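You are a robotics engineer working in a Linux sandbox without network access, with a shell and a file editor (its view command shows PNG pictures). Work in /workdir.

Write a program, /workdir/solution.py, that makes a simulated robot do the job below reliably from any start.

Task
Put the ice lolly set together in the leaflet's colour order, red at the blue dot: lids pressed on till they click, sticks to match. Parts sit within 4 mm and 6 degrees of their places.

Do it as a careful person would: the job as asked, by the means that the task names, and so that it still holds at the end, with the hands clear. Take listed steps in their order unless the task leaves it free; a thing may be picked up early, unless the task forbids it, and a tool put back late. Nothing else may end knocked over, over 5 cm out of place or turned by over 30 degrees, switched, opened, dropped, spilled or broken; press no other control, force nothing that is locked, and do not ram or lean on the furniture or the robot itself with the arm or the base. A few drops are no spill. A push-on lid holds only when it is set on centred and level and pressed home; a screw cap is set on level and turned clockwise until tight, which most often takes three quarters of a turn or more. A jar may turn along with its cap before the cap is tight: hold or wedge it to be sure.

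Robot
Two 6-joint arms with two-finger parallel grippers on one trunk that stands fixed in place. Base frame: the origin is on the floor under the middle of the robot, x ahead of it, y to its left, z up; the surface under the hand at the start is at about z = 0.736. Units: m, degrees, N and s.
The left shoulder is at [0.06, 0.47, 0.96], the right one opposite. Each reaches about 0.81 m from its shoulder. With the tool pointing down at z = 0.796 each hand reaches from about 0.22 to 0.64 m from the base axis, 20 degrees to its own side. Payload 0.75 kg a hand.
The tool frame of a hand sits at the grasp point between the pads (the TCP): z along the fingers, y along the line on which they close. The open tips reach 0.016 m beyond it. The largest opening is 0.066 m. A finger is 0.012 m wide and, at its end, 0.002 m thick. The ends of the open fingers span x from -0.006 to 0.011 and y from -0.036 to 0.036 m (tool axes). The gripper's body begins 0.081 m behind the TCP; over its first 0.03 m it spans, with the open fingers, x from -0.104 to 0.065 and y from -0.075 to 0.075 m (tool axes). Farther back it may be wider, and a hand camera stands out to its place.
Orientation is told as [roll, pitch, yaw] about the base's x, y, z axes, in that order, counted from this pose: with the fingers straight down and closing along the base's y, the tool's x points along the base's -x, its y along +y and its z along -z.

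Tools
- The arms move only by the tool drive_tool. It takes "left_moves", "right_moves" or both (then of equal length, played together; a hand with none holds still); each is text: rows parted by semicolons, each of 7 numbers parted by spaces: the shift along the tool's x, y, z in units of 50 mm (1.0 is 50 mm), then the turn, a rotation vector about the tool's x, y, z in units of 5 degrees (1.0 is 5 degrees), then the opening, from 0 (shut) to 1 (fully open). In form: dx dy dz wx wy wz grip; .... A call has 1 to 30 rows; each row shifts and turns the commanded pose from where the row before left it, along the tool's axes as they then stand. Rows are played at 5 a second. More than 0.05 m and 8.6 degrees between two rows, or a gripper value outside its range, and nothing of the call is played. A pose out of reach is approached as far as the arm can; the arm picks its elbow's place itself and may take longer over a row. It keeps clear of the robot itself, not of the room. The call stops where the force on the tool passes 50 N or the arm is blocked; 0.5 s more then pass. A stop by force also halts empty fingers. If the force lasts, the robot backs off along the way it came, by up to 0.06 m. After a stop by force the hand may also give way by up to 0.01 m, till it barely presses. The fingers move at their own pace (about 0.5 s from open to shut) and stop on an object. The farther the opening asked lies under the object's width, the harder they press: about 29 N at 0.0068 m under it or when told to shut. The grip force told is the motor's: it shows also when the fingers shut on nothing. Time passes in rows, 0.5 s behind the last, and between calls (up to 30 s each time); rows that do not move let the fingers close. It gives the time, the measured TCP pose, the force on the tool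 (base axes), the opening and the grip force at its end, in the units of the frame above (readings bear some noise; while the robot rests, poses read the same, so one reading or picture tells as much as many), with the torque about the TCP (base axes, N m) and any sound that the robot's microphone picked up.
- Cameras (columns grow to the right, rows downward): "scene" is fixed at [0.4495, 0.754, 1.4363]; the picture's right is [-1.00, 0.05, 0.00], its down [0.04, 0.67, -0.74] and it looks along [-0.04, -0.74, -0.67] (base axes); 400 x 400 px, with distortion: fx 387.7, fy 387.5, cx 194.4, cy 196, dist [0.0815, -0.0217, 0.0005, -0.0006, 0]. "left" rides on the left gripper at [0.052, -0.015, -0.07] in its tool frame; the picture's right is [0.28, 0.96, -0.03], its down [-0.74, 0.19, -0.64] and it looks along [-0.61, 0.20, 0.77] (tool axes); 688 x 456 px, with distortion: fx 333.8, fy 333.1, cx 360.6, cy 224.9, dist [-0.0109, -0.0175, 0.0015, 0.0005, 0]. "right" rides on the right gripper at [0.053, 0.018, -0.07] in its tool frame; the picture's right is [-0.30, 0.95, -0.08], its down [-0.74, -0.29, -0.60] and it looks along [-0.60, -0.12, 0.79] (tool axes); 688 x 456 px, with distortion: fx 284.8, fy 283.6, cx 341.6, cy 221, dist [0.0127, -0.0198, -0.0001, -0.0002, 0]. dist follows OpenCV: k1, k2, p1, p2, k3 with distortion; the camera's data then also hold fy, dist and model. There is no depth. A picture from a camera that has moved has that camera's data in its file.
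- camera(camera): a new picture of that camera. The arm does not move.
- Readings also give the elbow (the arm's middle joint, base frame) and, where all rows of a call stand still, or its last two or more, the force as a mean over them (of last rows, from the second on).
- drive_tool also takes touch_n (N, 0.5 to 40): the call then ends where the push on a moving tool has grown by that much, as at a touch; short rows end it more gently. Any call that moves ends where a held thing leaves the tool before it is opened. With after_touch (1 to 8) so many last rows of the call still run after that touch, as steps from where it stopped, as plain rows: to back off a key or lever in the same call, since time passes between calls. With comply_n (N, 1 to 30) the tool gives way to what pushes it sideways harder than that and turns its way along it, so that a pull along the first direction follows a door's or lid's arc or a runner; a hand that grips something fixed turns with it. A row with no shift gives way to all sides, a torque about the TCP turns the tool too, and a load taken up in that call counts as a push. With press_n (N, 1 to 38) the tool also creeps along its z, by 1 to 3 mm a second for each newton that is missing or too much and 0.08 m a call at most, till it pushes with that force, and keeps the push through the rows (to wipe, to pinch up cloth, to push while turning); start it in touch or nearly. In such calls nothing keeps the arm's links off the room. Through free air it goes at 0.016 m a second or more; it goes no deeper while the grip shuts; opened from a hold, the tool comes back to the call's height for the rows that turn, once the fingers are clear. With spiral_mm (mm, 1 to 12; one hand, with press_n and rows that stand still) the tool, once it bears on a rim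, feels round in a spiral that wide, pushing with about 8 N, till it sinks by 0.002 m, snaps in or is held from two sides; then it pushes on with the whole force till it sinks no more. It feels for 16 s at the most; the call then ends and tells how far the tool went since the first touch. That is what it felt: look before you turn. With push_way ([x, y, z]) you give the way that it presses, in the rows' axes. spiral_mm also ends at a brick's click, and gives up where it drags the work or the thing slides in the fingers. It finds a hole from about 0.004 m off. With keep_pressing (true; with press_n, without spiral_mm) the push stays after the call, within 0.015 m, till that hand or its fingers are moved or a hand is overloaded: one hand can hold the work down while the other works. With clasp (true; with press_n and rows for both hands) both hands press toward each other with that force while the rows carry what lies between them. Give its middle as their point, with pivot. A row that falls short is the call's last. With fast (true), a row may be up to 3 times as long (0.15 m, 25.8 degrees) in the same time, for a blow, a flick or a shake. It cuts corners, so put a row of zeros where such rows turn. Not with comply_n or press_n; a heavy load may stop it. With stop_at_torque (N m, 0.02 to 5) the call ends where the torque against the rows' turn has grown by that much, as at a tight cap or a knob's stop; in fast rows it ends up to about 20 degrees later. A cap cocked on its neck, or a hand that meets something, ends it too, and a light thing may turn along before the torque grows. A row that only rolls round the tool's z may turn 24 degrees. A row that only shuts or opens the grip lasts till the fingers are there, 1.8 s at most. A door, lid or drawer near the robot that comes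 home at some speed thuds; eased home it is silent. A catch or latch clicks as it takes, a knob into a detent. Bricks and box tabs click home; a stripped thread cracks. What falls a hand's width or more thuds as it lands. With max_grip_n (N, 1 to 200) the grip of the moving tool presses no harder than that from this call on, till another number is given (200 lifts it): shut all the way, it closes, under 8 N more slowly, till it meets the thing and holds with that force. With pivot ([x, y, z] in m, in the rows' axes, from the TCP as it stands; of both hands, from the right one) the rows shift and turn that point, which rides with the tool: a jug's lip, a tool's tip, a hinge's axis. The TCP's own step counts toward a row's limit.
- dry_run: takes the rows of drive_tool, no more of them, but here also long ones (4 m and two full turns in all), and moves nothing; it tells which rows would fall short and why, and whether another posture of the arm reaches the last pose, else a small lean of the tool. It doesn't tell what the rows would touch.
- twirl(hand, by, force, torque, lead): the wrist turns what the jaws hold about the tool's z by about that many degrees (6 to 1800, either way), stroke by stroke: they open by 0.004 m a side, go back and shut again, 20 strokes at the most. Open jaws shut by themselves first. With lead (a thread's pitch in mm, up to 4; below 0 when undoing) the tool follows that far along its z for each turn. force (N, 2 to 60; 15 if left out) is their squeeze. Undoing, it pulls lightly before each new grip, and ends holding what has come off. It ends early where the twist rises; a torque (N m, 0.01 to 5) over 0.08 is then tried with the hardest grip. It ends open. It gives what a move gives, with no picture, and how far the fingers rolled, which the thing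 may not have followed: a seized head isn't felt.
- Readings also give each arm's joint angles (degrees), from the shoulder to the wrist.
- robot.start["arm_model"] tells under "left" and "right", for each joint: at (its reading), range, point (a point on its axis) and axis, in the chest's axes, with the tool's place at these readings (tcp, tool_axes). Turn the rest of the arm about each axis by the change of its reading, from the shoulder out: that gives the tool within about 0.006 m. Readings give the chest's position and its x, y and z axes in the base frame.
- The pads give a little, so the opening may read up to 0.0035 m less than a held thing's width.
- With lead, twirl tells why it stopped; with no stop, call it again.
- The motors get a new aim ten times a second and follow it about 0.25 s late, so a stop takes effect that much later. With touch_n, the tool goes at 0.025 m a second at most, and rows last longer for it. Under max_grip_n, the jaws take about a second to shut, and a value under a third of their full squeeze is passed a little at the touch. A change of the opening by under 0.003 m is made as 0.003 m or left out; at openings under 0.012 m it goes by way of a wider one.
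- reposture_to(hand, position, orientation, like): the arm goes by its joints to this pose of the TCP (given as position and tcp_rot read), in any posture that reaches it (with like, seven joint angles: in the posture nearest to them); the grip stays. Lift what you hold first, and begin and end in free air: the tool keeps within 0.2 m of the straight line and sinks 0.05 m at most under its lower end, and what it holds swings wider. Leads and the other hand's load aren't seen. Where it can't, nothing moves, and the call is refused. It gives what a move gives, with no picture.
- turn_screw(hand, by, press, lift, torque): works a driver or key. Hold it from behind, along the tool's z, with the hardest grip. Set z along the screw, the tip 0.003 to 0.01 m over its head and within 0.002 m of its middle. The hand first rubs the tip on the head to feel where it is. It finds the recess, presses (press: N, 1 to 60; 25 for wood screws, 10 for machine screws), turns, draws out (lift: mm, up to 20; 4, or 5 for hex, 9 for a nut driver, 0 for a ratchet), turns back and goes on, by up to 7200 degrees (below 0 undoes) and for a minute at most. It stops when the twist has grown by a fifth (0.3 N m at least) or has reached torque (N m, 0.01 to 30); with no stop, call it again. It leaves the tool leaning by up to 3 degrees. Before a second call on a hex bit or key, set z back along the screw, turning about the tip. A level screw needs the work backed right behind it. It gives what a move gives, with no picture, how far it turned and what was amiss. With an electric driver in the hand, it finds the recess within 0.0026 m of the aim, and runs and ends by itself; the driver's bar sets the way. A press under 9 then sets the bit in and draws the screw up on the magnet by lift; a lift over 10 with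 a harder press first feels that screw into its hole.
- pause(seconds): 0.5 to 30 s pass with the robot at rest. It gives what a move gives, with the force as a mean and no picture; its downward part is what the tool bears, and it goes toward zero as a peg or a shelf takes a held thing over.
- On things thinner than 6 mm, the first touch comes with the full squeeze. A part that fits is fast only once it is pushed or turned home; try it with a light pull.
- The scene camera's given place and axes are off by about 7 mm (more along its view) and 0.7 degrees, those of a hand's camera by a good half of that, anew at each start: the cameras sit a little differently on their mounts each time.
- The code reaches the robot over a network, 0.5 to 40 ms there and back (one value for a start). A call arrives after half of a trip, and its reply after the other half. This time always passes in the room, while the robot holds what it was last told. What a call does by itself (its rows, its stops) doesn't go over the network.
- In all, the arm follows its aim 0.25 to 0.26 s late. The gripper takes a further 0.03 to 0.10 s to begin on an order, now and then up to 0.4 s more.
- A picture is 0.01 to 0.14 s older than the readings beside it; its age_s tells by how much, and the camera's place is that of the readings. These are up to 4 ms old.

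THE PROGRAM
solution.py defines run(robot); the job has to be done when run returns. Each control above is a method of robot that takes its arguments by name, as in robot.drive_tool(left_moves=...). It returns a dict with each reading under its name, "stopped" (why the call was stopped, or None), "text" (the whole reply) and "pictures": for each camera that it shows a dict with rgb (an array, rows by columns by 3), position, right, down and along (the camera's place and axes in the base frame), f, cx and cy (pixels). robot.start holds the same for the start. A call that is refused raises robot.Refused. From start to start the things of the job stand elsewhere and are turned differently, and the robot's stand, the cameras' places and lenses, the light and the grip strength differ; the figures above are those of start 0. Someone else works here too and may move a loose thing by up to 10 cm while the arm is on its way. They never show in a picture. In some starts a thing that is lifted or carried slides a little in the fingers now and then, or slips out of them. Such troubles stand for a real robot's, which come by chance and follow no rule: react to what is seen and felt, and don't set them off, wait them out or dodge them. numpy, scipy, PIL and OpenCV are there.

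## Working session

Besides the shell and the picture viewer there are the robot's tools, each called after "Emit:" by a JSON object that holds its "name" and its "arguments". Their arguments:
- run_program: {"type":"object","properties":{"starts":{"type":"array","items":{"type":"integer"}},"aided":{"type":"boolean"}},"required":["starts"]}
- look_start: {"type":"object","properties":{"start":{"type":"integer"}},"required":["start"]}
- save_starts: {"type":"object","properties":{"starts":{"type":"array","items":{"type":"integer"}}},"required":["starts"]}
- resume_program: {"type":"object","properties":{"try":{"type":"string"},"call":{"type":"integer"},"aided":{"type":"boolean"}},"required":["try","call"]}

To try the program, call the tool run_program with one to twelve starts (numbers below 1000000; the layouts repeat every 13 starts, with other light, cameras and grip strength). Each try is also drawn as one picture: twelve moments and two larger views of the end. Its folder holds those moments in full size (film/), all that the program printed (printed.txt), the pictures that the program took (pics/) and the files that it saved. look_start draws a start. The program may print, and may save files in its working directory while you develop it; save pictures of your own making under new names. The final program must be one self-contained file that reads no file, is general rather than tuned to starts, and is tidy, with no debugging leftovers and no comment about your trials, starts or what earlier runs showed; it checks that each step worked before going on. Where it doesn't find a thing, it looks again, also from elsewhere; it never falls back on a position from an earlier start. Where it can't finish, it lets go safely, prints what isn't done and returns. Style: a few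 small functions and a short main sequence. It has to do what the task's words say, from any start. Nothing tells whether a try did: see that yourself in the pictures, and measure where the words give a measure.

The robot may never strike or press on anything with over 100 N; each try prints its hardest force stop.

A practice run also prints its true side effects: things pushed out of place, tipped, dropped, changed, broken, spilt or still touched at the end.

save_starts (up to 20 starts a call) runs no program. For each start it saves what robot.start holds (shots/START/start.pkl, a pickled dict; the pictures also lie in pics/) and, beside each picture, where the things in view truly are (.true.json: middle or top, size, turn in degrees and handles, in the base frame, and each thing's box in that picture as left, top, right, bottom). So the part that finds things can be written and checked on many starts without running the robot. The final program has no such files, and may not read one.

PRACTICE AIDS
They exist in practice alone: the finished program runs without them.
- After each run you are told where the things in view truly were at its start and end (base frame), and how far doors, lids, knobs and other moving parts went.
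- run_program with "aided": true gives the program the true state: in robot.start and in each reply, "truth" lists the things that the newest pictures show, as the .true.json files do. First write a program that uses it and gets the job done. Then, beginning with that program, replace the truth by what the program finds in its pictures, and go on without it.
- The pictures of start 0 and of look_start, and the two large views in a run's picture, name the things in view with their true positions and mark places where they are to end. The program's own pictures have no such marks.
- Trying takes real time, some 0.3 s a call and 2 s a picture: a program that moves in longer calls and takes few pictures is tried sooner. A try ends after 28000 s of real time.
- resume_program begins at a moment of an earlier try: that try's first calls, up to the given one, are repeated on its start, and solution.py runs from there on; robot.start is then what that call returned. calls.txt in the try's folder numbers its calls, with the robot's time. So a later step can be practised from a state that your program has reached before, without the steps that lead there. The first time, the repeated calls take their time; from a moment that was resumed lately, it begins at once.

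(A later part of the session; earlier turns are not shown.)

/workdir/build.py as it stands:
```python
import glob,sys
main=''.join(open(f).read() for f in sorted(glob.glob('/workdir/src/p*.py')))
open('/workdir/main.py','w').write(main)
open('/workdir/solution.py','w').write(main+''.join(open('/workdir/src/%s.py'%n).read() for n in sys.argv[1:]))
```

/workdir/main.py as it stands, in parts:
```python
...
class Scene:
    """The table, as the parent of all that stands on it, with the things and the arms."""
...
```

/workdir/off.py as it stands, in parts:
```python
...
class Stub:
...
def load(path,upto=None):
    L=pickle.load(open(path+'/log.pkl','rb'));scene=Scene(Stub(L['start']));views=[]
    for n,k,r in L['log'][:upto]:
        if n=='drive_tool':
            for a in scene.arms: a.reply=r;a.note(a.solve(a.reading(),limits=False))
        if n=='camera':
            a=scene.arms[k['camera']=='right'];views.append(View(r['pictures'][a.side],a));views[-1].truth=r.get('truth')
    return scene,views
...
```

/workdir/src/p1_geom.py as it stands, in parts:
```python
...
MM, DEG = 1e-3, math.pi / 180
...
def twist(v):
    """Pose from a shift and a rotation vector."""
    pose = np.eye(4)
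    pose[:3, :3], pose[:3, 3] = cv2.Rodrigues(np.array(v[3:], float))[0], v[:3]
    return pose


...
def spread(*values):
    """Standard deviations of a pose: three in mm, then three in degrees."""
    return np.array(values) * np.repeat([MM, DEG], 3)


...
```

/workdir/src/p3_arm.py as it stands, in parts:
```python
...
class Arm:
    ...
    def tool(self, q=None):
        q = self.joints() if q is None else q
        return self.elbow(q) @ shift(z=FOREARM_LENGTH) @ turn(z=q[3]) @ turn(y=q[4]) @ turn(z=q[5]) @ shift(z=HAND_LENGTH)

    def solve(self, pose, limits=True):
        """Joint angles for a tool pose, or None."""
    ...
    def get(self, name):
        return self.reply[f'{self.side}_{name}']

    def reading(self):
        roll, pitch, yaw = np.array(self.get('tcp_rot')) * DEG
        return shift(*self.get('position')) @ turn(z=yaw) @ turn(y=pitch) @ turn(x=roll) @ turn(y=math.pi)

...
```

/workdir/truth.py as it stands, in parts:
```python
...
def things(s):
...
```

```bash
cd /workdir && cat src/p3_arm.py src/p4_scene.py
```

```text
# ---------------------------------------------------------------- arms

UPPER_ARM, FOREARM_LENGTH, HAND_LENGTH, FULL_OPENING = (0.05955, 0, 0.3), 0.3, 0.1997, 0.066
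LOWEST = np.array([-100, -70, 27, -172, 14, -172]) * DEG
HIGHEST = np.array([100, 67.5, 150, 172, 122, 172]) * DEG
PARKED = np.array([0, -5, 90, 0, 90, 0]) * DEG
FRICTION = np.array([0.25, 0.75, 0.4, 0.3, 0.3, 0.3]) * DEG
PLAY = np.array([0.12, 0.15, 0.15, 0.15, 0.25, 0.15]) * DEG


class Trouble(Exception):
    """A step did not work."""


class Belief:
    """A Kalman filter over small errors. Each owner reads its own slot of x."""

    def __init__(self):
        self.x, self.covariance = np.zeros(0), np.zeros((0, 0))

    def add(self, deviations):
        grow = (0, len(deviations))
        slot = slice(len(self.x), len(self.x) + grow[1])
        self.x, self.covariance = np.pad(self.x, grow), np.pad(self.covariance, grow)
        self.loosen(slot, deviations)
        return slot

    def loosen(self, slot, deviations):
        self.covariance[slot, slot] += np.diag(np.square(deviations))

    def forget(self, slot, deviations, keep=0.0):
        self.x[slot] *= keep
        self.covariance[slot] *= keep
        self.covariance[:, slot] *= keep
        self.loosen(slot, np.multiply(deviations, math.sqrt(1 - keep ** 2)))

    def slopes(self, function, slots):
        """How the pose that the function gives changes with each error in the slots."""
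        back, slopes = inv(function()), np.zeros((6, len(self.x)))
        for k in {k for slot in slots for k in range(slot.start, slot.stop)}:
            self.x[k] += 1e-6
            change = back @ function()
            self.x[k] -= 1e-6
            slopes[:, k] = np.r_[change[:3, 3], change[2, 1], change[0, 2], change[1, 0]] / 1e-6
        return slopes

    def update(self, slopes, covariance, fit):
        gain = self.covariance @ slopes.T @ inv(covariance)
        self.x += gain @ fit.move
        self.covariance -= gain @ (covariance - inv(fit.information)) @ gain.T
        self.covariance = (self.covariance + self.covariance.T) / 2


class Arm:
    """One arm. Joint angles are true ones, except `read` (from the motors) and `aim` (sent to them)."""

    def __init__(self, scene, side):
        self.scene, self.side, self.belief, self.other = scene, side, scene.belief, None
        self.shoulder = np.array([0.06, 0.47 if side == 'left' else -0.47, 0.96])
        self.offsets = self.belief.add(np.array([1.2, 0.7, 0.7, 2.5, 1.2, 3]) * DEG)
        self.play = self.belief.add(PLAY)
        self.mount_error = self.belief.add(spread(2.5, 2.5, 2.5, 0.45, 0.45, 0.45))
        self.slots = [self.offsets, self.play, self.mount_error, scene.slot]
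        self.reply = scene.robot.start
        self.nominal_mount = inv(self.reading()) @ camera_pose(self.reply['pictures'][side])
        self.aim = self.read = self.solve(self.reading(), limits=False)
        self.opening, self.sag, self.way = FULL_OPENING, np.zeros(6), np.zeros(6)

    def elbow(self, q):
        return shift(*self.shoulder) @ turn(z=q[0]) @ turn(y=q[1]) @ shift(*UPPER_ARM) @ turn(y=q[2])

    def tool(self, q=None):
        q = self.joints() if q is None else q
        return self.elbow(q) @ shift(z=FOREARM_LENGTH) @ turn(z=q[3]) @ turn(y=q[4]) @ turn(z=q[5]) @ shift(z=HAND_LENGTH)

    def solve(self, pose, limits=True):
        """Joint angles for a tool pose, or None."""
        x, y, z = pose[:3, 3] - HAND_LENGTH * pose[:3, 2] - self.shoulder
        upper, span = math.hypot(*UPPER_ARM), math.hypot(x, y, z)
        if limits and not 0.1 < span < upper + FOREARM_LENGTH:
            return None
        near, far = (math.acos(min(1, (a * a + span * span - b * b) / (2 * a * span)))
                     for a, b in ((upper, FOREARM_LENGTH), (FOREARM_LENGTH, upper)))
        waist, pitch = math.atan2(y, x), math.atan2(math.hypot(x, y), z)
        shoulder = pitch - near - math.atan2(UPPER_ARM[0], UPPER_ARM[2])
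        wrist = turn(y=-pitch - far) @ turn(z=-waist) @ pose
        q = np.array([waist, shoulder, pitch + far - shoulder, math.atan2(wrist[1, 2], wrist[0, 2]),
                      math.atan2(math.hypot(*wrist[2, :2]), wrist[2, 2]), math.atan2(wrist[2, 1], -wrist[2, 0])])
        read = q - self.belief.x[self.offsets]
        return q if not limits or ((LOWEST < read) & (read < HIGHEST)).all() else None

    def get(self, name):
        return self.reply[f'{self.side}_{name}']

    def reading(self):
        roll, pitch, yaw = np.array(self.get('tcp_rot')) * DEG
        return shift(*self.get('position')) @ turn(z=yaw) @ turn(y=pitch) @ turn(x=roll) @ turn(y=math.pi)

    def note(self, read):
        """Take new readings. The play in the joints changes as they move."""
        travel = abs(read - self.read).max()
        self.belief.forget(self.play, PLAY, math.exp(-travel / (20 * DEG) - min(travel / (3 * DEG), 0.05)))
        self.read = read

    @contextlib.contextmanager
    def as_at(self, read):
        """Think of the arm as it stood when an earlier picture was taken."""
        now = self.read
        self.note(read)
        yield
        self.note(now)

    def joints(self):
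        return self.read + self.belief.x[self.offsets] + self.belief.x[self.play]

    def mount(self):
        return self.nominal_mount @ twist(self.belief.x[self.mount_error])

    def camera(self):
        return self.tool() @ self.mount()

    def pose(self):
        """The frame of what the hand holds."""
        return self.tool() @ self.scene.scaling()

    def hand(self, opening=None):
        return hand_shape(round((opening or self.get('width')) / MM))

    def load(self):
        return next((part for part in self.scene.parts if part.parent is self), None)

    def bodies(self, q=None, opening=None, load=True):
        q = self.joints() if q is None else q
        tool, part = self.tool(q), load and self.load()
        held = [(part.shape, tool @ self.scene.scaling() @ part.local())] if part else []
        return [(self.hand(opening), tool), (FOREARM, self.elbow(q))] + held

    def send(self, aims, **options):
        """Play one row for each aim. Tells whether all of them were played."""
        for first in range(0, len(aims), 30):
            poses = [self.tool(q) for q in [self.aim, *aims[first:first + 30]]]
            steps = [untwist(inv(a) @ b) / spread(50, 50, 50, 5, 5, 5) for a, b in zip(poses, poses[1:])]
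            rows = ';'.join(' '.join(f'{v:.5f}' for v in (*step, self.opening / FULL_OPENING)) for step in steps)
            reply = self.scene.robot.drive_tool(**{f'{self.side}_moves': rows}, **options)
            for arm in (self, self.other):
                arm.reply = reply
                arm.note(arm.solve(arm.reading(), limits=False))
            self.aim = aims[first:first + 30][-1]
            if reply['stopped'] or abs(self.aim - self.read).max() > 12 * DEG:
                self.aim = self.read
                return False
        return True

    def follow(self, path, learn=True, **options):
        """Go through joint angles, each joint aimed ahead by its friction and its sag."""
        bias, start = self.joints() - self.read, self.read
        at, aim, aims = start, self.aim, []
        for q in path:
            moving = abs(q - bias - at) > 0.04 * DEG
            self.way = np.where(moving, np.sign(q - bias - at), self.way)
            at = np.where(moving, q - bias, at)
            aim = np.where(moving, at + self.sag + self.way * FRICTION, aim)
            aims += self.between(aims[-1] if aims else self.aim, aim, 0.04)
        done = self.send(aims, **options)
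        if done and learn:
            self.sag = np.clip(self.sag + 0.5 * (at != start) * (at - self.read), -3 * DEG, 3 * DEG)
        return done

    def between(self, start, end, step=0.028):
        """Joint angles from start (left out) to end, at most a step apart at the tool."""
        poses = [self.tool(q) for q in np.linspace(start, end, 5)]
        moves = np.array([untwist(inv(a) @ b) for a, b in zip(poses, poses[1:])])
        length = 4 * max(norm(moves[:, :3], axis=1).max(), 0.3 * norm(moves[:, 3:], axis=1).max())
        return list(np.linspace(start, end, 2 + int(length / step))[1:])

    def grip(self, opening):
        self.opening = min(opening, FULL_OPENING)
        self.send([self.aim] * 3)


# ---------------------------------------------------------------- the scene

PICTURE_ERROR = spread(0.03, 0.03, 0.03, 0.02, 0.02, 0.02)
NUDGED = spread(5, 5, 3, 3, 3, 5)


class Part:
    """A thing whose pose is parent @ joint @ error @ offset. Without a parent its place is unknown."""

    def __init__(self, scene, kind, colour):
        self.kind, self.colour, self.shape, self.belief = kind, colour, SHAPES[kind], scene.belief
        self.slot = self.belief.add(np.zeros(6))
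        self.parent, self.joint, self.offset, self.home = None, np.eye(4), np.eye(4), False

    def __str__(self):
        return f'{self.colour} {self.kind}'

    def attach(self, parent, joint, offset, deviations):
        self.parent, self.joint, self.offset = parent, joint, offset
        self.belief.forget(self.slot, deviations)

    def local(self):
        return self.joint @ twist(self.belief.x[self.slot]) @ self.offset

    def pose(self):
        return self.parent.pose() @ self.local()

    def centre(self):
        return carry(self.pose(), self.shape.centre)

    @property
    def slots(self):
        return [self.slot] + self.parent.slots

    def root(self):
        return self.parent.root() if isinstance(self.parent, Part) else self.parent


class Scene:
    """The table, as the parent of all that stands on it, with the things and the arms."""

    def __init__(self, robot):
        self.robot, self.belief = robot, Belief()
        self.slot = self.belief.add([0.05, 0.01])
        self.slots = [self.slot]
        self.arms = left, right = Arm(self, 'left'), Arm(self, 'right')
        left.other, right.other = right, left
        self.stand, self.holder = Part(self, 'stand', 'white'), Part(self, 'holder', 'wood')
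        self.moulds = [Part(self, 'mould', 'white') for _ in WINDOWS]
        self.lids, self.sticks = ({colour: Part(self, kind, colour) for colour in COLOURS} for kind in ('lid', 'stick'))
        self.parts = [self.stand, self.holder, *self.moulds, *self.lids.values(), *self.sticks.values()]
        self.leaflet, self.order = (Shape([(ring(400, 1000, 0), ring(200, 1000, 300, at=(100, 0)))], step=20), shift(0.81, 0, 0.74)), []
        self.unseen = [(TABLE, shift(z=0.87))]

    def scale(self):
        return math.exp(self.belief.x[self.slot][0])

    def scaling(self):
        return np.diag([self.scale()] * 3 + [1])

    def pose(self):
        return shift(z=0.738 + self.belief.x[self.slot][1]) @ self.scaling()

    def placed(self):
        return [part for part in self.parts if part.root()]

    def obstacles(self, *ignored):
        """All that the arms must keep clear of, apart from each other."""
        things = [(part.shape, part.pose()) for part in self.parts if part.root() is self and part not in ignored]
        return [(TABLE, self.pose()), (TRUNK, np.eye(4)), self.leaflet] + self.unseen + things

    def snap(self, arm):
        return View(self.robot.camera(camera=arm.side)['pictures'][arm.side], arm)

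    def around(self, view, part):
        """The bodies near a part in a view's frame: those of its own colour, and the others."""
        back = inv(view.pose)
        alike, others = [], [(view.hand, inv(view.arm.mount()))]
        others += [(shape, back @ pose) for shape, pose in view.other_arm]
        for other in self.placed():
            if other is not part:
                (alike if other.colour == part.colour else others).append((other.shape, back @ other.pose()))
        (alike if part.colour == 'white' else others).append((self.leaflet[0], back @ self.leaflet[1]))
        return alike, others

    def measure(self, view, part, least=0.6):
        """Fit a part in a view and learn from it. True if it is there, False if not, None if it is out of sight."""
        with view.arm.as_at(view.read):
            view.pose = view.arm.camera()
            slopes = self.belief.slopes(lambda: unscaled(inv(view.arm.camera()) @ part.pose()), part.slots + view.arm.slots)
            covariance = slopes @ self.belief.covariance @ slopes.T + np.diag(PICTURE_ERROR ** 2)
            fit = match(view, part, inv(view.pose) @ part.pose(), covariance, self.around(view, part))
            if fit is None:
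                return None
            if fit.quality < least or fit.move @ np.linalg.solve(covariance, fit.move) > 40:
                return False
            self.belief.update(slopes, covariance, fit)
            view.pose = view.arm.camera()
            return True
```

```bash
cd /workdir && cat src/p5_paths.py src/p6_find.py
```

```text
# ---------------------------------------------------------------- paths and viewpoints

def strain(q):
    """How awkward a posture is."""
    return (np.maximum(0, np.maximum(LOWEST - q, q - HIGHEST) / (15 * DEG) + 1) ** 2).sum() + 0.1 * (q[3] ** 2 + 0.3 * q[5] ** 2)


def route(arm, goal, margin=0.03):
    """A free path to the goal, with the shoulder raised on the way as far as needed; None if there is none."""
    obstacles, start = arm.scene.obstacles() + arm.other.bodies(), arm.joints()
    ends = [(arm.tool(q)[:3, 3], clearance(arm.bodies(q), obstacles, margin)) for q in (start, goal)]

    def clear(q):
        needed = min(margin, *(gap - 0.002 + 0.2 * norm(arm.tool(q)[:3, 3] - place) for place, gap in ends))
        return clearance(arm.bodies(q), obstacles, margin) >= needed and arm.tool(q)[0, 3] > 0.15

    @functools.lru_cache
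    def free(a, b):
        return all(clear(q) for q in arm.between(a, b, 0.025))

    lifts = np.array([(0, 0), (-10, 0), (-14, 12), (-25, 0), (-32, 20), (-50, 20), (-60, 40)]) * DEG
    vias = [[tuple(np.clip(q + np.r_[0, lift, 0, 0, 0], np.minimum(q, LOWEST), HIGHEST.clip(q))) for lift in lifts] for q in (start, goal)]
    pairs = sorted(itertools.product(range(len(lifts)), repeat=2), key=sum)
    for middle, (i, j) in itertools.product(([], [tuple(PARKED)]), pairs):
        stops = [vias[0][0], vias[0][i], *middle, vias[1][j], vias[1][0]]
        legs = [leg for leg in zip(stops, stops[1:]) if leg[0] != leg[1]]
        if all(free(*leg) for leg in sorted(legs, key=lambda leg: norm(np.subtract(*leg)))):
            return [q for leg in legs for q in arm.between(*leg)]
    return None


def travel(arm, goal):
    """Go to the goal through free air; the other arm makes room if it has to."""
    path = route(arm, goal)
    if path is None:
        arm.other.follow(route(arm.other, PARKED) or [])
        path = route(arm, goal)
    if path is None or not arm.follow(path + [goal]):
        raise Trouble(f'the {arm.side} arm has no free way')


def viewpoint(arm, points, distance, cost, elevations=(45, 58, 72, 85), avoid=(), ignored=()):
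    """The cheapest posture from which the hand camera sees the points; None if there is none."""
    centre, back, options = points.mean(0), turn(x=-20 * DEG) @ inv(arm.mount()), []
    for azimuth, elevation, far in itertools.product(range(0, 360, 20), elevations, (distance, 1.3 * distance)):
        eye = shift(*centre) @ turn(z=azimuth * DEG) @ turn(y=(90 + elevation) * DEG) @ shift(z=-far)
        for roll in range(0, 360, 30):
            q = arm.solve(eye @ turn(z=roll * DEG) @ back)
            if q is not None and q[4] > 25 * DEG:
                options.append((strain(q) + 2 * far / distance + cost(q, eye), q, eye[:3, 3]))
    obstacles, blinds = arm.scene.obstacles() + list(avoid), arm.scene.obstacles(*ignored)[2:] + list(avoid)
    best, best_cost = None, np.inf
    for value, q, eye in sorted(options, key=lambda option: option[0]):
        if value > best_cost:
            break
        if clearance(arm.bodies(q, FULL_OPENING), obstacles, 0.03) >= 0.03 and arm.tool(q)[0, 3] > 0.2:
            bodies = [(shape, shift(*-eye) @ pose) for shape, pose in blinds if shape is not TABLE]
            value += 8 * (first_hit(bodies, points - eye) < 0.97).mean()
            if value < best_cost:
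                best, best_cost = q, value
    return best


def unlike(views, arm):
    """A cost that prefers postures far from those of earlier views."""
    earlier = np.array([view.read for view in views if view.arm is arm] or [PARKED])
    return lambda q, eye: -1.5 * min(2.2, norm((q - earlier) * (2, 1, 1, 1.3, 1, 0.8), axis=1).min())


def survey(scene, targets, views):
    """Let each arm picture these places; y counts toward the arm's own side."""
    for arm in scene.arms:
        travel(arm.other, PARKED)
        for x, y in targets:
            point = np.array([[x, y * np.sign(arm.shoulder[1]), 0.78]])
            q = viewpoint(arm, point, 0.29, unlike(views, arm), avoid=arm.other.bodies())
            if q is not None:
                travel(arm, q)
                views.append(scene.snap(arm))


# ---------------------------------------------------------------- finding things

CELL = 0.0025
GRID = np.moveaxis(np.mgrid[0.17:0.85:CELL, -0.56:0.65:CELL], 0, -1)
ON_SIDE, ON_END, UPSIDE_DOWN = turn(x=90 * DEG), turn(y=90 * DEG), turn(x=math.pi)
RESTS = {'stand': [np.eye(4)], 'holder': [np.eye(4)], 'stick': [ON_SIDE, np.eye(4), ON_END],
         'mould': [np.eye(4), ON_SIDE, ON_END, UPSIDE_DOWN], 'lid': [np.eye(4), UPSIDE_DOWN, ON_SIDE, ON_END]}
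SEAT_PLAY = {'mould': spread(0.7, 0.7, 1.5, 1.2, 1.2, 1.5), 'lid': spread(0.5, 0.5, 2, 2, 2, 1.5),
             'stick': spread(1, 1, 1.5, 2, 2, 4)}


def resting(shape, rotation):
    """The shape so turned, with its middle over the origin and its lowest point on the ground."""
    corners = carry(rotation, shape.corners)
    return shift(*-carry(rotation, shape.centre)[:2], -corners[:, 2].min()) @ rotation


def colour_map(views, colour, height):
    """For each cell of the table: the share of views that show the colour at that height over it."""
    points = np.dstack([GRID, np.full(GRID.shape[:2], height)])
    values, sights = np.swapaxes([view.lookup(view.mask(colour), points) for view in views], 0, 1)
    return (values * sights).sum(0) / (sights.sum(0) + 0.5)


def peaks(image, count):
    """The highest local maxima of a map."""
    found = np.argwhere((image > 0.12) & (image >= cv2.dilate(image, np.ones((15, 15)))))
    return sorted(map(tuple, found), key=lambda cell: -image[cell])[:count]


def top_face(scene, shape, rest):
    """The height of a resting shape, and a filter that answers to its top as seen from above."""
    top, span = carry(rest, shape.corners)[:, 2].max(), int(shape.radius / CELL) + 10
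    cells = np.moveaxis(np.mgrid[-span:span + 1, -span:span + 1], 0, -1) * CELL
    rays = np.c_[cells.reshape(-1, 2), np.full((2 * span + 1) ** 2, -10)]
    face = (shape.cast(shift(z=-10) @ scene.scaling() @ shift(z=-top) @ rest, rays)[0] < 1.0008).reshape(cells.shape[:2])
    near, far = (cv2.dilate(np.uint8(face), np.ones((size, size))) for size in (3, 13))
    return top, np.float32(face / face.sum() - (far - near) / (far - near).sum())


def spots(scene, part, rest, views):
    """Places and yaws at which the part's top stands out in its colour, the likeliest first."""
    top, face = top_face(scene, part.shape, rest)
    share = colour_map(views, part.colour, carry(scene.pose(), np.array([0, 0, top - 0.001]))[2])
    taken = np.zeros(share.shape, np.uint8)
    for shape, pose in [scene.leaflet] + [(p.shape, p.pose()) for p in scene.placed() if p.colour == part.colour]:
        cells = np.int32((carry(pose, shape.corners)[:, :2] - GRID[0, 0]) / CELL)
        cv2.fillConvexPoly(taken, cv2.convexHull(cells[:, ::-1]), 1)
    yaws, middle = np.arange(0, 180, 15), (len(face) // 2,) * 2
    scores = np.array([cv2.filter2D(share, -1, cv2.warpAffine(face, cv2.getRotationMatrix2D(middle, int(yaw), 1), face.shape))
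                       for yaw in yaws])
    best = scores.max(0) * (1 - taken)
    return [(GRID[i, j] / scene.scale(), yaw * DEG) for i, j in peaks(best, 6) for yaw in yaws[np.argsort(-scores[:, i, j])[:3]]]


def guesses(scene, part, views):
    """Ways to attach a part that are worth a trial."""
    if part.kind == 'stick' and scene.holder.parent:
        for y, x in itertools.product((0, -16, 16), SLOTS):
            yield scene.holder, shift(x * MM, y * MM, 8 * MM), np.eye(4), SEAT_PLAY['stick'] * (3 if y else 1)
    doubt = max(5, 0.1 * part.shape.radius / MM)
    for rotation in RESTS[part.kind]:
        rest, part.parent = resting(part.shape, rotation), None
        lying = abs(rotation[2, 2]) < 0.5
        tilt = 2 if lying else 0.1
        for (spot, yaw), flip in itertools.product(spots(scene, part, rest, views), (0, math.pi)[:1 + lying]):
            yield scene, shift(*spot), turn(z=yaw + flip) @ rest, spread(doubt, doubt, 0.2 + tilt / 2, tilt, tilt, 7)


def clearest(scene, part, views):
    """The views that show most of the part, the best first."""
    points, scores = carry(part.pose(), part.shape.points[::len(part.shape.points) // 40]), []
    for view in views:
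        rays = carry(inv(view.pose), points)
        sight = view.lookup(view.open_sky, points[None])[1][0] * (first_hit(sum(scene.around(view, part), []), rays) > 0.97)
        scores.append((sight.mean() > 0.35) * sight.mean() ** 3 * view.focal[0] / norm(rays.mean(0)))
    return [views[k] for k in np.argsort(scores)[::-1] if scores[k]]


def confirmed(scene, part, views):
    """Whether the clearest views agree that the part is where it is attached. If not, they leave no trace."""
    before, votes = (scene.belief.x.copy(), scene.belief.covariance.copy()), []
    for view in clearest(scene, part, views)[:5]:
        votes.append(scene.measure(view, part, 0.6 if any(votes) else 0.68))
        if votes.count(False) > 1:
            break
    if votes.count(False) <= 1 and votes.count(True) >= 2 + votes.count(False):
        return True
    scene.belief.x, scene.belief.covariance = before
    return False


def find(scene, part, views):
    """Search the views for a part."""
    for guess in guesses(scene, part, views):
        part.attach(*guess)
        if confirmed(scene, part, views):
            return True
    part.parent = None
    return False


def calibrate(scene, views):
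    """Find the stand and, from all views of it, the errors of the arms. Tells whether most views agree."""
    doubts = scene.belief.covariance.copy()
    if not find(scene, scene.stand, views):
        return False
    for again in (False, True):
        if again:
            scene.belief.covariance = doubts
            scene.belief.loosen(scene.stand.slot, spread(20, 20, 0.1, 0.1, 0.1, 5))
        votes = [(view.arm, bool(scene.measure(view, scene.stand, 0.7))) for view in clearest(scene, scene.stand, views)]
    for view in views:
        with view.arm.as_at(view.read):
            view.pose = view.arm.camera()
    return all(votes.count((arm, True)) >= max(3, 2 * votes.count((arm, False))) for arm in scene.arms)


def read_leaflet(scene, views):
    """Find the row of four colours in the leaflet's view from above: it gives their order and the board's place."""
    height, rows = 0.054, []
    maps = [cv2.GaussianBlur(colour_map(views, colour, scene.pose()[2, 3] + height), (0, 0), 2) for colour in COLOURS]
    for cells in itertools.product(*(peaks(share * (GRID[..., 0] > 0.58), 8) for share in maps)):
        order = sorted(range(4), key=lambda k: -cells[k][1])
        steps = np.diff([GRID[cells[k]] for k in order], axis=0)
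        if abs(steps - steps.mean(0)).max() < 0.008 and 0.024 < norm(steps.mean(0)) < 0.034:
            rows.append((min(share[cell] for share, cell in zip(maps, cells)), order, cells))
    if not rows or max(rows)[0] < 0.25 or 0 not in (max(rows)[1][0], max(rows)[1][-1]):
        return False
    _, order, cells = max(rows)
    step, middle = np.polyfit(np.arange(4) - 1.5, [GRID[cells[k]] for k in order], 1)
    width = 14.4 * norm(step) / MM
    board = Shape([(ring(width, 200, 0, at=(0, 100)), ring(width, 10, 280, at=(0, 167)))], step=15)
    foot = shift(-4.55 * norm(step), -height / math.tan(60 * DEG))
    scene.leaflet = board, shift(*middle, scene.pose()[2, 3]) @ turn(z=math.atan2(step[1], step[0])) @ foot
    scene.order = [COLOURS[k] for k in (order if order[0] == 0 else order[::-1])]
    return True


def dot_end(scene, views):
    """Which end of the stand's x axis has the blue dot: 1, -1, or 0 if that is not clear."""
    dot = np.dstack([*np.mgrid[128:133:2, 29:34:2], np.full((3, 3), 4)]) * MM
    seen = [sum(np.prod(view.lookup(view.mask('blue'), carry(scene.stand.pose(), dot * (end, end, 1))), axis=0).mean()
                for view in views) for end in (1, -1)]
    return int(np.sign(seen[0] - seen[1])) if max(seen) > 1 + 2 * min(seen) else 0
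```

```bash
cd /workdir && cat src/p7_plan.py src/dev.py src/exp_survey.py off.py fake.py t8.py
```

```text
# ---------------------------------------------------------------- grasps

# For each kind: heights at which to hold it and its sizes there (mm), and how well it must be lined up (m).
Kind = namedtuple('Kind', 'holds sizes tolerance')
KINDS = {'mould': Kind((70, 78), (45.4, 25.4), 0.0007), 'lid': Kind((12,), (54, 34), 0.0004),
         'stick': Kind((88, 97), (22.8, 7.5), 0.0003)}
# Where a part is to go, and how deep it goes in there (m).
Goal = namedtuple('Goal', 'parent joint offset depth')
# The tool's pose in the part's frame, the part's width between the pads, and the opening to come with.
Grasp = namedtuple('Grasp', 'cost arm pose width opening')
BACK_OFF, LIFT, PAD = shift(z=-0.045), 0.04, shift(z=-0.007)


def goal_pose(goal):
    return rigid(goal.parent.pose() @ goal.joint @ goal.offset)


def lowest(arm, tool):
    return carry(tool, arm.hand(0.03).corners)[:, 2].min()


def effort(arm, tool, lift, opening, obstacles):
    """What it costs to bring the tool to a pose, along its fingers or from above; infinite if it cannot be done."""
    postures, gap = [], 0.008
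    for pose in (tool, shift(z=lift) @ tool, tool @ BACK_OFF):
        postures.append(arm.solve(pose))
        if postures[-1] is None or lowest(arm, pose) < arm.scene.pose()[2, 3] - 0.002:
            return np.inf
    for q in (*postures, (postures[0] + postures[1]) / 2, (postures[0] + postures[2]) / 2):
        gap = clearance(arm.bodies(q, opening, load=False), obstacles, gap)
        if gap < 0.002:
            return np.inf
    return max(map(strain, postures)) + 2 * (1 + tool[2, 2]) + 400 * (0.008 - gap)


def grasps(scene, part, pose, skews=(0,)):
    """All ways to take the part at this pose, the cheapest first."""
    kind, obstacles, found = KINDS[part.kind], scene.obstacles(part)[1:], []
    for arm, skew, quarter, lean, hold in itertools.product(scene.arms, skews, range(4), range(-172, 181, 8), kind.holds):
        tool = pose @ shift(z=hold * MM * scene.scale()) @ turn(z=(quarter * 90 + skew) * DEG) @ turn(y=(180 - lean) * DEG) @ PAD
        if tool[2, 2] < -0.3 and abs(tool[2, 1]) < 0.3 and not (skew and quarter % 2):
            across, width = np.roll(kind.sizes, quarter) * MM * scene.scale()
            width = width * math.cos(skew * DEG) + across * abs(math.sin(skew * DEG))
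            rise = max(0, scene.pose()[2, 3] + 0.002 - lowest(arm, tool))
            tool, extra = shift(z=rise) @ tool, abs(skew) / 10 + 200 * rise + (hold != kind.holds[0])
            for opening in (min(width + room, FULL_OPENING) for room in (0.018, 0.01) if rise < 0.011):
                cost = effort(arm, tool, LIFT, opening, obstacles) + extra + 150 * (width + 0.018 - opening)
                if cost < np.inf:
                    found.append(Grasp(cost, arm, inv(pose) @ tool, width, opening))
                    break
    return sorted(found, key=lambda grasp: grasp.cost)


def best_way(scene, part, options, goal):
    """The cheapest grasp that also brings the part to the goal, either way round: (cost, grasp, goal)."""
    best, obstacles = (np.inf, None, None), scene.obstacles(part)[1:]
    ends = [(end, goal_pose(end)) for end in (goal, goal._replace(offset=goal.offset @ turn(z=math.pi)))]
    for grasp, (end, pose) in itertools.product(options, ends):
        if grasp.cost < best[0]:
            cost = grasp.cost + effort(grasp.arm, pose @ grasp.pose, goal.depth + 0.015, grasp.width + 0.008, obstacles)
            best = (cost, grasp, end) if cost < best[0] else best
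    return best


def stopovers(scene, part):
    """Groups of free places where the part could be set down to be taken anew, the best group first."""
    obstacles, room = scene.obstacles(part)[1:], Shape([block(100, 100, 0, 100, 45)], step=10)
    places = [at for at in itertools.product(np.arange(0.26, 0.56, 0.05), np.arange(-0.3, 0.31, 0.06))
              if clearance([(room, shift(*at, scene.pose()[2, 3]))], obstacles, 0.01) >= 0.01]
    if part.kind == 'stick' and scene.holder.parent:
        slots = [Goal(scene.holder, shift(x * MM, 0, 8 * MM), np.eye(4), 0.03) for x in SLOTS]
        others = [stick.pose()[:3, 3] for stick in scene.sticks.values() if stick.root() is scene]
        yield [slot for slot in slots if all(norm(goal_pose(slot)[:3, 3] - foot) > 0.03 for foot in others)]
    for rotation in [ON_SIDE] if part.kind == 'stick' else [np.eye(4), ON_SIDE, ON_END]:
        yield [Goal(scene, shift(*np.divide(at, scene.scale())), turn(z=yaw * DEG) @ resting(part.shape, rotation), 0)
               for at in places for yaw in range(0, 180 if rotation[2, 2] > 0.5 else 360, 36)]


def plan_stopover(scene, part, options, goal):
    """A way to a stopover from which the goal is in reach: (cost, grasp, stopover)."""
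    onward, best = grasps(scene, part, goal_pose(goal))[:40], (np.inf, None, None)
    for group in stopovers(scene, part):
        for stop in group:
            later = best_way(scene, part, onward, stop)[0]
            if later < best[0]:
                cost, grasp, stop = best_way(scene, part, options, stop)
                best = (cost + later, grasp, stop) if cost + later < best[0] else best
        if best[1]:
            break
    return best


def plan_move(scene, part, goal, options=None):
    """A grasp and where to bring the part with it: to the goal if that can be done, else to a stopover."""
    pose = rigid(part.pose())
    options = options or grasps(scene, part, pose)
    if not options and part.parent is scene:
        options = grasps(scene, part, pose, (-45, -35, -25, -15, 15, 25, 35, 45))
    cost, grasp, end = best_way(scene, part, options, goal)
    if options and grasp is None:
        cost, grasp, end = plan_stopover(scene, part, options, goal)
    if grasp is None:
        raise Trouble(f'there is no way to bring the {part} to its place')
    return grasp, end


# ================================================================ dev harness
import pickle, time, sys, traceback
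np.set_printoptions(suppress=True, precision=2, linewidth=200)
class Tap:
    def __init__(s, robot):
        s.r, s.start, s.Refused, s.log, s.n = robot, robot.start, robot.Refused, [], 0
    def __getattr__(s, name):
        if name.startswith('__'): raise AttributeError(name)
        def call(**kw):
            r = getattr(s.r, name)(**kw); s.n += 1
            s.log.append((name, kw, r))
            extra = [l for l in r['text'].split('\n') if l.strip() and not l.startswith(('left', 'right', 'chest', 't:'))]
            if name == 'drive_tool' and (extra or r['stopped']): print('  #%d' % s.n, r['stopped'], extra)
            return r
        return call
def run(robot):
    tap=Tap(robot); scene=Scene(tap); views=[]
    try:
        t=time.process_time()
        for arm in scene.arms: arm.grip(0)
        survey(scene,[(0.37,0.03)]*4+[(0.38,0.25),(0.42,0.4),(0.55,0.38),(0.56,0.22),(0.58,0.05),(0.62,0.12)],views)
        print('cpu',time.process_time()-t,len(views))
    finally:
        pickle.dump(dict(start=tap.start,log=tap.log,views=[(v.arm.side,v.read) for v in views]),open('log.pkl','wb'))
import sys,pickle,time,importlib,os
os.system('python3 /workdir/build.py '+' '.join(os.environ.get('B','dev exp_survey').split()))
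import main as S
from main import *
from mont import mont
from truth import things
np.set_printoptions(suppress=True,precision=2,linewidth=200)
class Stub:
    def __init__(s,start): s.start=start
def load(path,upto=None):
    L=pickle.load(open(path+'/log.pkl','rb'));scene=Scene(Stub(L['start']));views=[]
    for n,k,r in L['log'][:upto]:
        if n=='drive_tool':
            for a in scene.arms: a.reply=r;a.note(a.solve(a.reading(),limits=False))
        if n=='camera':
            a=scene.arms[k['camera']=='right'];views.append(View(r['pictures'][a.side],a));views[-1].truth=r.get('truth')
    return scene,views
def overlay(scene,view,parts=None,z=1):
    im=np.clip(view.rgb[:,:,::-1],0,255).astype(np.uint8).copy()
    if z!=1: im=cv2.resize(im,None,fx=z,fy=z,interpolation=cv2.INTER_CUBIC)
    for p in parts or scene.placed():
        e=outline(view,p,inv(view.pose)@p.pose(),*scene.around(view,p))
        for u in e.pixels: cv2.circle(im,tuple(np.round(((u+.5)*z-.5)*16).astype(int)),10,(255,0,255),-1,cv2.LINE_AA,4)
    return im[::-1,::-1].copy()
FITS=[]
_m=S.match
def spy(view,part,pose,cov,bodies):
    f=_m(view,part,pose,cov,bodies);FITS.append((str(part),None if f is None else (round(float(f.quality),2),round(float(f.move@np.linalg.solve(cov,f.move))),f.count)));return f
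S.match=spy
def yaw(p): T=p.pose();return math.degrees(math.atan2(T[1,0],T[0,0]))
def truthify(scene,n):
    th=things(n%13);s=scene.scale();m=iter(scene.moulds);z0=[t for t in th if t['name']=='lolly stand'][0]['foot_top_z'][0]
    for t in th:
        k=t['name'].split()[-1];c=t['name'].split()[0]
        p={'holder':scene.holder,'lid':scene.lids.get(c),'stick':scene.sticks.get(c)}.get(k) if k!='mould' else next(m,None)
        if p: p.attach(scene,shift(*np.array(t['centre'][:2])/s,.008*(k=='stick')),turn(z=t['yaw']*DEG),spread(3,3,.5,2,2,2) if k=='stick' else spread(3,3,.3,.1,.1,1.5))
import pickle,numpy as np
from kin import *
class Refused(Exception): pass
class Fake:
    "ideal arms, start pictures only"
    Refused=Refused
    def __init__(s,n): s.start=pickle.load(open(f'shots/{n}/start.pkl','rb')); s.r=dict(s.start); s.T={k:read_pose(s.start,k) for k in SH}; s.rows=0
    def drive_tool(s,**kw):
        for side in SH:
            for row in kw.get(side+'_moves','').split(';'):
                if not row: continue
                v=np.array(row.split(),float); s.rows+=1
                assert np.linalg.norm(v[:3])<=1 and np.linalg.norm(v[3:6])*5<8.6,v
                s.T[side]=s.T[side]@expo(np.r_[v[:3]*.05,v[3:6]*5*D]); s.r[side+'_width']=v[6]*.066
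            s.r[side+'_position']=s.T[side][:3,3];s.r[side+'_tcp_rot']=rpy(s.T[side][:3,:3])
        return dict(s.r,stopped=None,text='')
    def camera(s,camera): return dict(pictures=s.start['pictures'],text='',stopped=None)
from off import *
import fake
def world(n):
    scene=Scene(fake.Fake(n));th=things(n);st=[t for t in th if t['name']=='lolly stand'][0]
    scene.belief.x[scene.slot]=math.log(st['size'][0]/.292),st['foot_top_z'][0]-.738;scene.unseen=[]
    scene.stand.attach(scene,shift(*np.array(st['centre'][:2])/scene.scale()),turn(z=st['yaw']*DEG),np.zeros(6));truthify(scene,n)
    lf={0:(.774,.005,-105,.429),4:(.784,.114,-89,.389),2:(.82,.167,-90,.4)}
    for t in th:
        if t['name']=='leaflet': lf[n]=(*t['centre'][:2],t['yaw'],t['size'][0])
    x,y,a,w=lf.get(n,(.8,0,-90,.42))
    scene.leaflet=Shape([(ring(w*1000, 200, 0, at=(0, 100)), ring(w*1000, 10, 280, at=(0, 167)))], step=15),shift(x,y,scene.pose()[2,3])@turn(z=a*DEG)@shift(y=-.235*w)
    return scene
def desc(p):
    g=p.pose;return '%s%s%+d%s'%(p.arm.side[0],'se'[int(abs(g[0,1])>.72)],round(math.degrees(math.acos(-g[2,2]))*np.sign(-g[2,0])),'k' if .1<abs(g[0,1])<.9 else '')
if __name__=='__main__':
  for n in map(int,sys.argv[1:]):
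    scene=world(n);t=time.time();line=f'{n}: '
    J=[[(m,Goal(scene.stand,shift(x*MM,0,4*MM),np.eye(4),.046)) for m,x in zip(scene.moulds,WINDOWS)]]
    J+=[[(scene.lids[c],Goal(m,shift(z=79*MM),np.eye(4),.006)) for c,m in zip(COLOURS,scene.moulds)]]
    J+=[[(scene.sticks[c],Goal(scene.lids[c],shift(z=-55.9*MM),np.eye(4),.066)) for c in COLOURS]]
    for jobs in J:
      while jobs:
        costs=[best_way(scene,p,grasps(scene,p,rigid(p.pose())),g)[0] for p,g in jobs]
        i=int(np.argmax([c if c<np.inf else -1 for c in costs]));p,g=jobs.pop(i);line+=p.colour[0]+':'
        for k in range(3):
            try: gr,end=plan_move(scene,p,g)
            except Trouble: line+='XXXX';break
            line+=desc(gr);p.attach(*end[:3],np.zeros(6))
            if end.parent is g.parent: break
            line+='>H>' if end.parent is scene.holder else '>' if end.offset[2,2]>.5 else '>L>'
        p.attach(*g[:3],np.zeros(6));line+='(%.0f) '%costs[i]
    print(line,'%.0fs'%(time.time()-t))
```

View /workdir/start0/pics/000_scene.png

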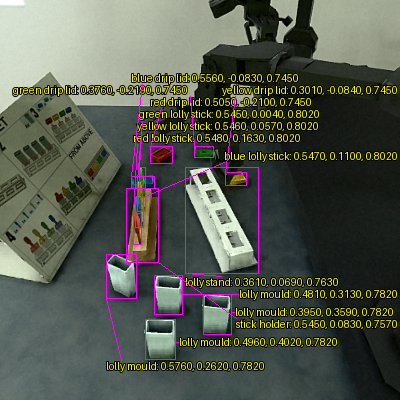

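```bash
cd /workdir && cat t4.py truth.py mont.py; ls runs; python3 -c "
from truth import things
for t in things(0): print(t)
" | cut -c1-260
```

```text
from off import *
for path in sys.argv[1:]:
    scene,views=load(path);t=time.time();FITS.clear();n=int(path.split('start')[-1]);th=things(n%13)
    ok=calibrate(scene,views);st=[x for x in th if x['name']=='lolly stand'][0]
    print(path,ok,'scale err %.3f'%(scene.scale()-st['size'][0]/.292),read_leaflet(scene,views),''.join(c[0] for c in scene.order),carry(scene.leaflet[1],scene.leaflet[0].centre)[:2]*1000//1,
      'dot',dot_end(scene,views)*round(math.cos((yaw(scene.stand)-st['yaw'])*DEG)),end=' | ')
    for p in scene.parts[1:]:
        FITS.clear();ok=find(scene,p,views)
        if ok:
            c=p.centre();x=min([x for x in th if p.kind in x['name'].split()[-1]],key=lambda x:norm(c-x['centre']))
            e=norm((c-x['centre'])[:2])*1000;a=abs((yaw(p)-x['yaw']+90)%180-90)
            print('%.0f/%.0f'%(e,a) if e<9 and a<8 and(p.kind in('mould','holder') or x['name'].startswith(p.colour)) else f'WRONG({p} {c} {[f[1] and f[1][0] for f in FITS[-5:]]})',end=' ')
        else: print(f'MISSING({p})',sorted([f[1][0] for f in FITS if f[1]])[-4:],end=' ')
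    print('%.0fs'%(time.time()-t))
    pickle.dump((scene,views),open('tmp/scene%s.pkl'%n,'wb'))
import json
def things(s):
    th={}
    for k in (s,s+13):
      for c in ['scene','left','right']:
        try: J=json.load(open(f'shots/{k}/pics/000_{c}.true.json'))['things']
        except FileNotFoundError: continue
        for t in J: th.setdefault((t['name'],) if 'mould' not in t['name'] else (t['name'],round(t['centre'][0],3),t['yaw']),t)
    return list(th.values())
import cv2,numpy as np,sys
def mont(ims,cols=2,out='tmp/m.png',scale=1):
    h=max(i.shape[0] for i in ims); w=max(i.shape[1] for i in ims)
    ims=[cv2.copyMakeBorder(i,0,h-i.shape[0],0,w-i.shape[1],cv2.BORDER_CONSTANT) for i in ims]
    while len(ims)%cols: ims.append(np.zeros_like(ims[0]))
    m=np.vstack([np.hstack(ims[i:i+cols]) for i in range(0,len(ims),cols)])
    if scale!=1: m=cv2.resize(m,None,fx=scale,fy=scale,interpolation=cv2.INTER_AREA if scale<1 else cv2.INTER_CUBIC)
    cv2.imwrite(out,m)
if __name__=='__main__':
    d=sys.argv[1]; 
    import glob
    ims=[]
    for n in sys.argv[2].split(','):
        f=sorted(glob.glob(f'{d}/pics/{int(n):03d}_*.png'))[0]
        im=cv2.imread(f)
        if 'scene' not in f: im=im[::-1,::-1].copy()
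        cv2.putText(im,n,(5,20),0,0.6,(255,0,255),2); ims.append(im)
    mont(ims,int(sys.argv[3]) if len(sys.argv)>3 else 2,scale=float(sys.argv[4]) if len(sys.argv)>4 else 1)
002_start0
003_start0
003_start4
003_start9
004_start0
005_start0
005_start2
005_start4
{'name': 'lolly stand', 'centre': [0.361, 0.069, 0.763], 'size': [0.31, 0.085, 0.053], 'yaw': -76.0, 'tilt': 0, 'foot_top_z': [0.736, 0.79], 'box': [185, 167, 258, 273]}
{'name': 'lolly mould', 'centre': [0.496, 0.402, 0.782], 'size': [0.049, 0.028, 0.09], 'yaw': -5.0, 'tilt': 0, 'foot_top_z': [0.736, 0.827], 'box': [145, 319, 175, 359]}
{'name': 'red lolly stick', 'centre': [0.548, 0.163, 0.802], 'size': [0.025, 0.009, 0.115], 'yaw': -91.0, 'tilt': 2, 'foot_top_z': [0.745, 0.86], 'box': [133, 213, 141, 244]}
{'name': 'lolly mould', 'centre': [0.576, 0.262, 0.782], 'size': [0.049, 0.028, 0.09], 'yaw': 148.0, 'tilt': 0, 'foot_top_z': [0.736, 0.827], 'box': [106, 254, 136, 298]}
{'name': 'yellow lolly stick', 'centre': [0.546, 0.057, 0.802], 'size': [0.025, 0.009, 0.115], 'yaw': -91.0, 'tilt': 2, 'foot_top_z': [0.745, 0.86], 'box': [137, 181, 145, 211]}
{'name': 'lolly mould', 'centre': [0.395, 0.359, 0.782], 'size': [0.049, 0.028, 0.09], 'yaw': -9.0, 'tilt': 0, 'foot_top_z': [0.736, 0.827], 'box': [203, 294, 231, 334]}
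{'name': 'green lolly stick', 'centre': [0.545, 0.004, 0.802], 'size': [0.025, 0.009, 0.115], 'yaw': -91.0, 'tilt': 2, 'foot_top_z': [0.745, 0.86], 'box': [139, 167, 145, 197]}
{'name': 'lolly mould', 'centre': [0.481, 0.313, 0.782], 'size': [0.049, 0.028, 0.09], 'yaw': 172.0, 'tilt': 0, 'foot_top_z': [0.736, 0.827], 'box': [154, 275, 182, 314]}
{'name': 'blue lolly stick', 'centre': [0.547, 0.11, 0.802], 'size': [0.025, 0.009, 0.115], 'yaw': -91.0, 'tilt': 2, 'foot_top_z': [0.745, 0.86], 'box': [135, 197, 143, 227]}
{'name': 'red drip lid', 'centre': [0.505, -0.21, 0.745], 'size': [0.057, 0.036, 0.018], 'yaw': 46.0, 'tilt': 0, 'foot_top_z': [0.736, 0.754], 'box': [150, 146, 172, 163]}
{'name': 'yellow drip lid', 'centre': [0.301, -0.084, 0.745], 'size': [0.057, 0.036, 0.018], 'yaw': -168.0, 'tilt': 0, 'foot_top_z': [0.736, 0.754], 'box': [225, 172, 246, 185]}
{'name': 'green drip lid', 'centre': [0.376, -0.219, 0.745], 'size': [0.057, 0.036, 0.018], 'yaw': -9.0, 'tilt': 0, 'foot_top_z': [0.736, 0.754], 'box': [194, 146, 213, 157]}
{'name': 'blue drip lid', 'centre': [0.556, -0.083, 0.745], 'size': [0.057, 0.036, 0.018], 'yaw': 3.0, 'tilt': 0, 'foot_top_z': [0.736, 0.754], 'box': [131, 176, 154, 188]}
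{'name': 'stick holder', 'centre': [0.545, 0.083, 0.757], 'size': [0.213, 0.064, 0.04], 'yaw': -91.0, 'tilt': 0, 'foot_top_z': [0.736, 0.777], 'box': [126, 188, 158, 262]}
```

```bash
cd /workdir && cat > t10.py <<'EOF'
from off import *
def jac(arm,q):
    T=arm.tool(q);J=[]
    for k in range(6):
        d=arm.tool(q+1e-6*np.eye(6)[k]);J.append(np.r_[d[:3,3]-T[:3,3],Rotation.from_matrix(d[:3,:3]@T[:3,:3].T).as_rotvec()]/1e-6)
    return np.array(J).T
X=[];Y=[]
for path in sys.argv[1:]:
    L=pickle.load(open(path+'/log.pkl','rb'));scene=Scene(Stub(L['start']));C={a.side:a.reading() for a in scene.arms}
    for n,k,r in L['log']:
        if n!='drive_tool': continue
        for a in scene.arms:
            a.reply=r
            if a.side+'_moves' not in k: continue
            for row in k[a.side+'_moves'].split(';'):
                C[a.side]=C[a.side]@twist(np.array(row.split(),float)[:6]*spread(50,50,50,5,5,5))
            q=a.solve(a.reading(),False);aim=a.solve(C[a.side],False)
            X.append((aim-q)/DEG);Y.append(jac(a,q).T@np.r_[a.get('force'),a.get('ft_torque')])
X=np.array(X);Y=np.array(Y)
for k in range(6):
    p=np.polyfit(X[:,k],Y[:,k],1);print(k,'Nm/deg %.3f Nm/rad %.1f const %.2f resid %.3f  lag mean %.2f sd %.2f'%(p[0],p[0]/DEG,p[1],np.std(Y[:,k]-np.polyval(p,X[:,k])),X[:,k].mean(),X[:,k].std()))
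print(r['text'])
EOF
python3 t10.py runs/005_start{0,2,4}; cat runs/005_start0/calls.txt | head -8 | cut -c1-200
```

```text
0 Nm/deg -0.227 Nm/rad -13.0 const -0.00 resid 0.405  lag mean 0.01 sd 0.22
1 Nm/deg -0.055 Nm/rad -3.1 const 0.22 resid 0.487  lag mean -0.26 sd 0.71
2 Nm/deg -1.274 Nm/rad -73.0 const 0.18 resid 1.035  lag mean 0.01 sd 0.56
3 Nm/deg 0.036 Nm/rad 2.1 const -0.02 resid 0.118  lag mean -0.12 sd 0.53
4 Nm/deg 0.652 Nm/rad 37.3 const 0.20 resid 0.843  lag mean -0.08 sd 0.33
5 Nm/deg -0.001 Nm/rad -0.1 const -0.00 resid 0.025  lag mean 0.06 sd 0.47
taken
1 1.5 s drive_tool
2 3.0 s drive_tool
3 7.0 s drive_tool
4 10.3 s drive_tool
5 10.3 s camera
6 16.7 s drive_tool
7 16.7 s camera
8 23.4 s drive_tool
```

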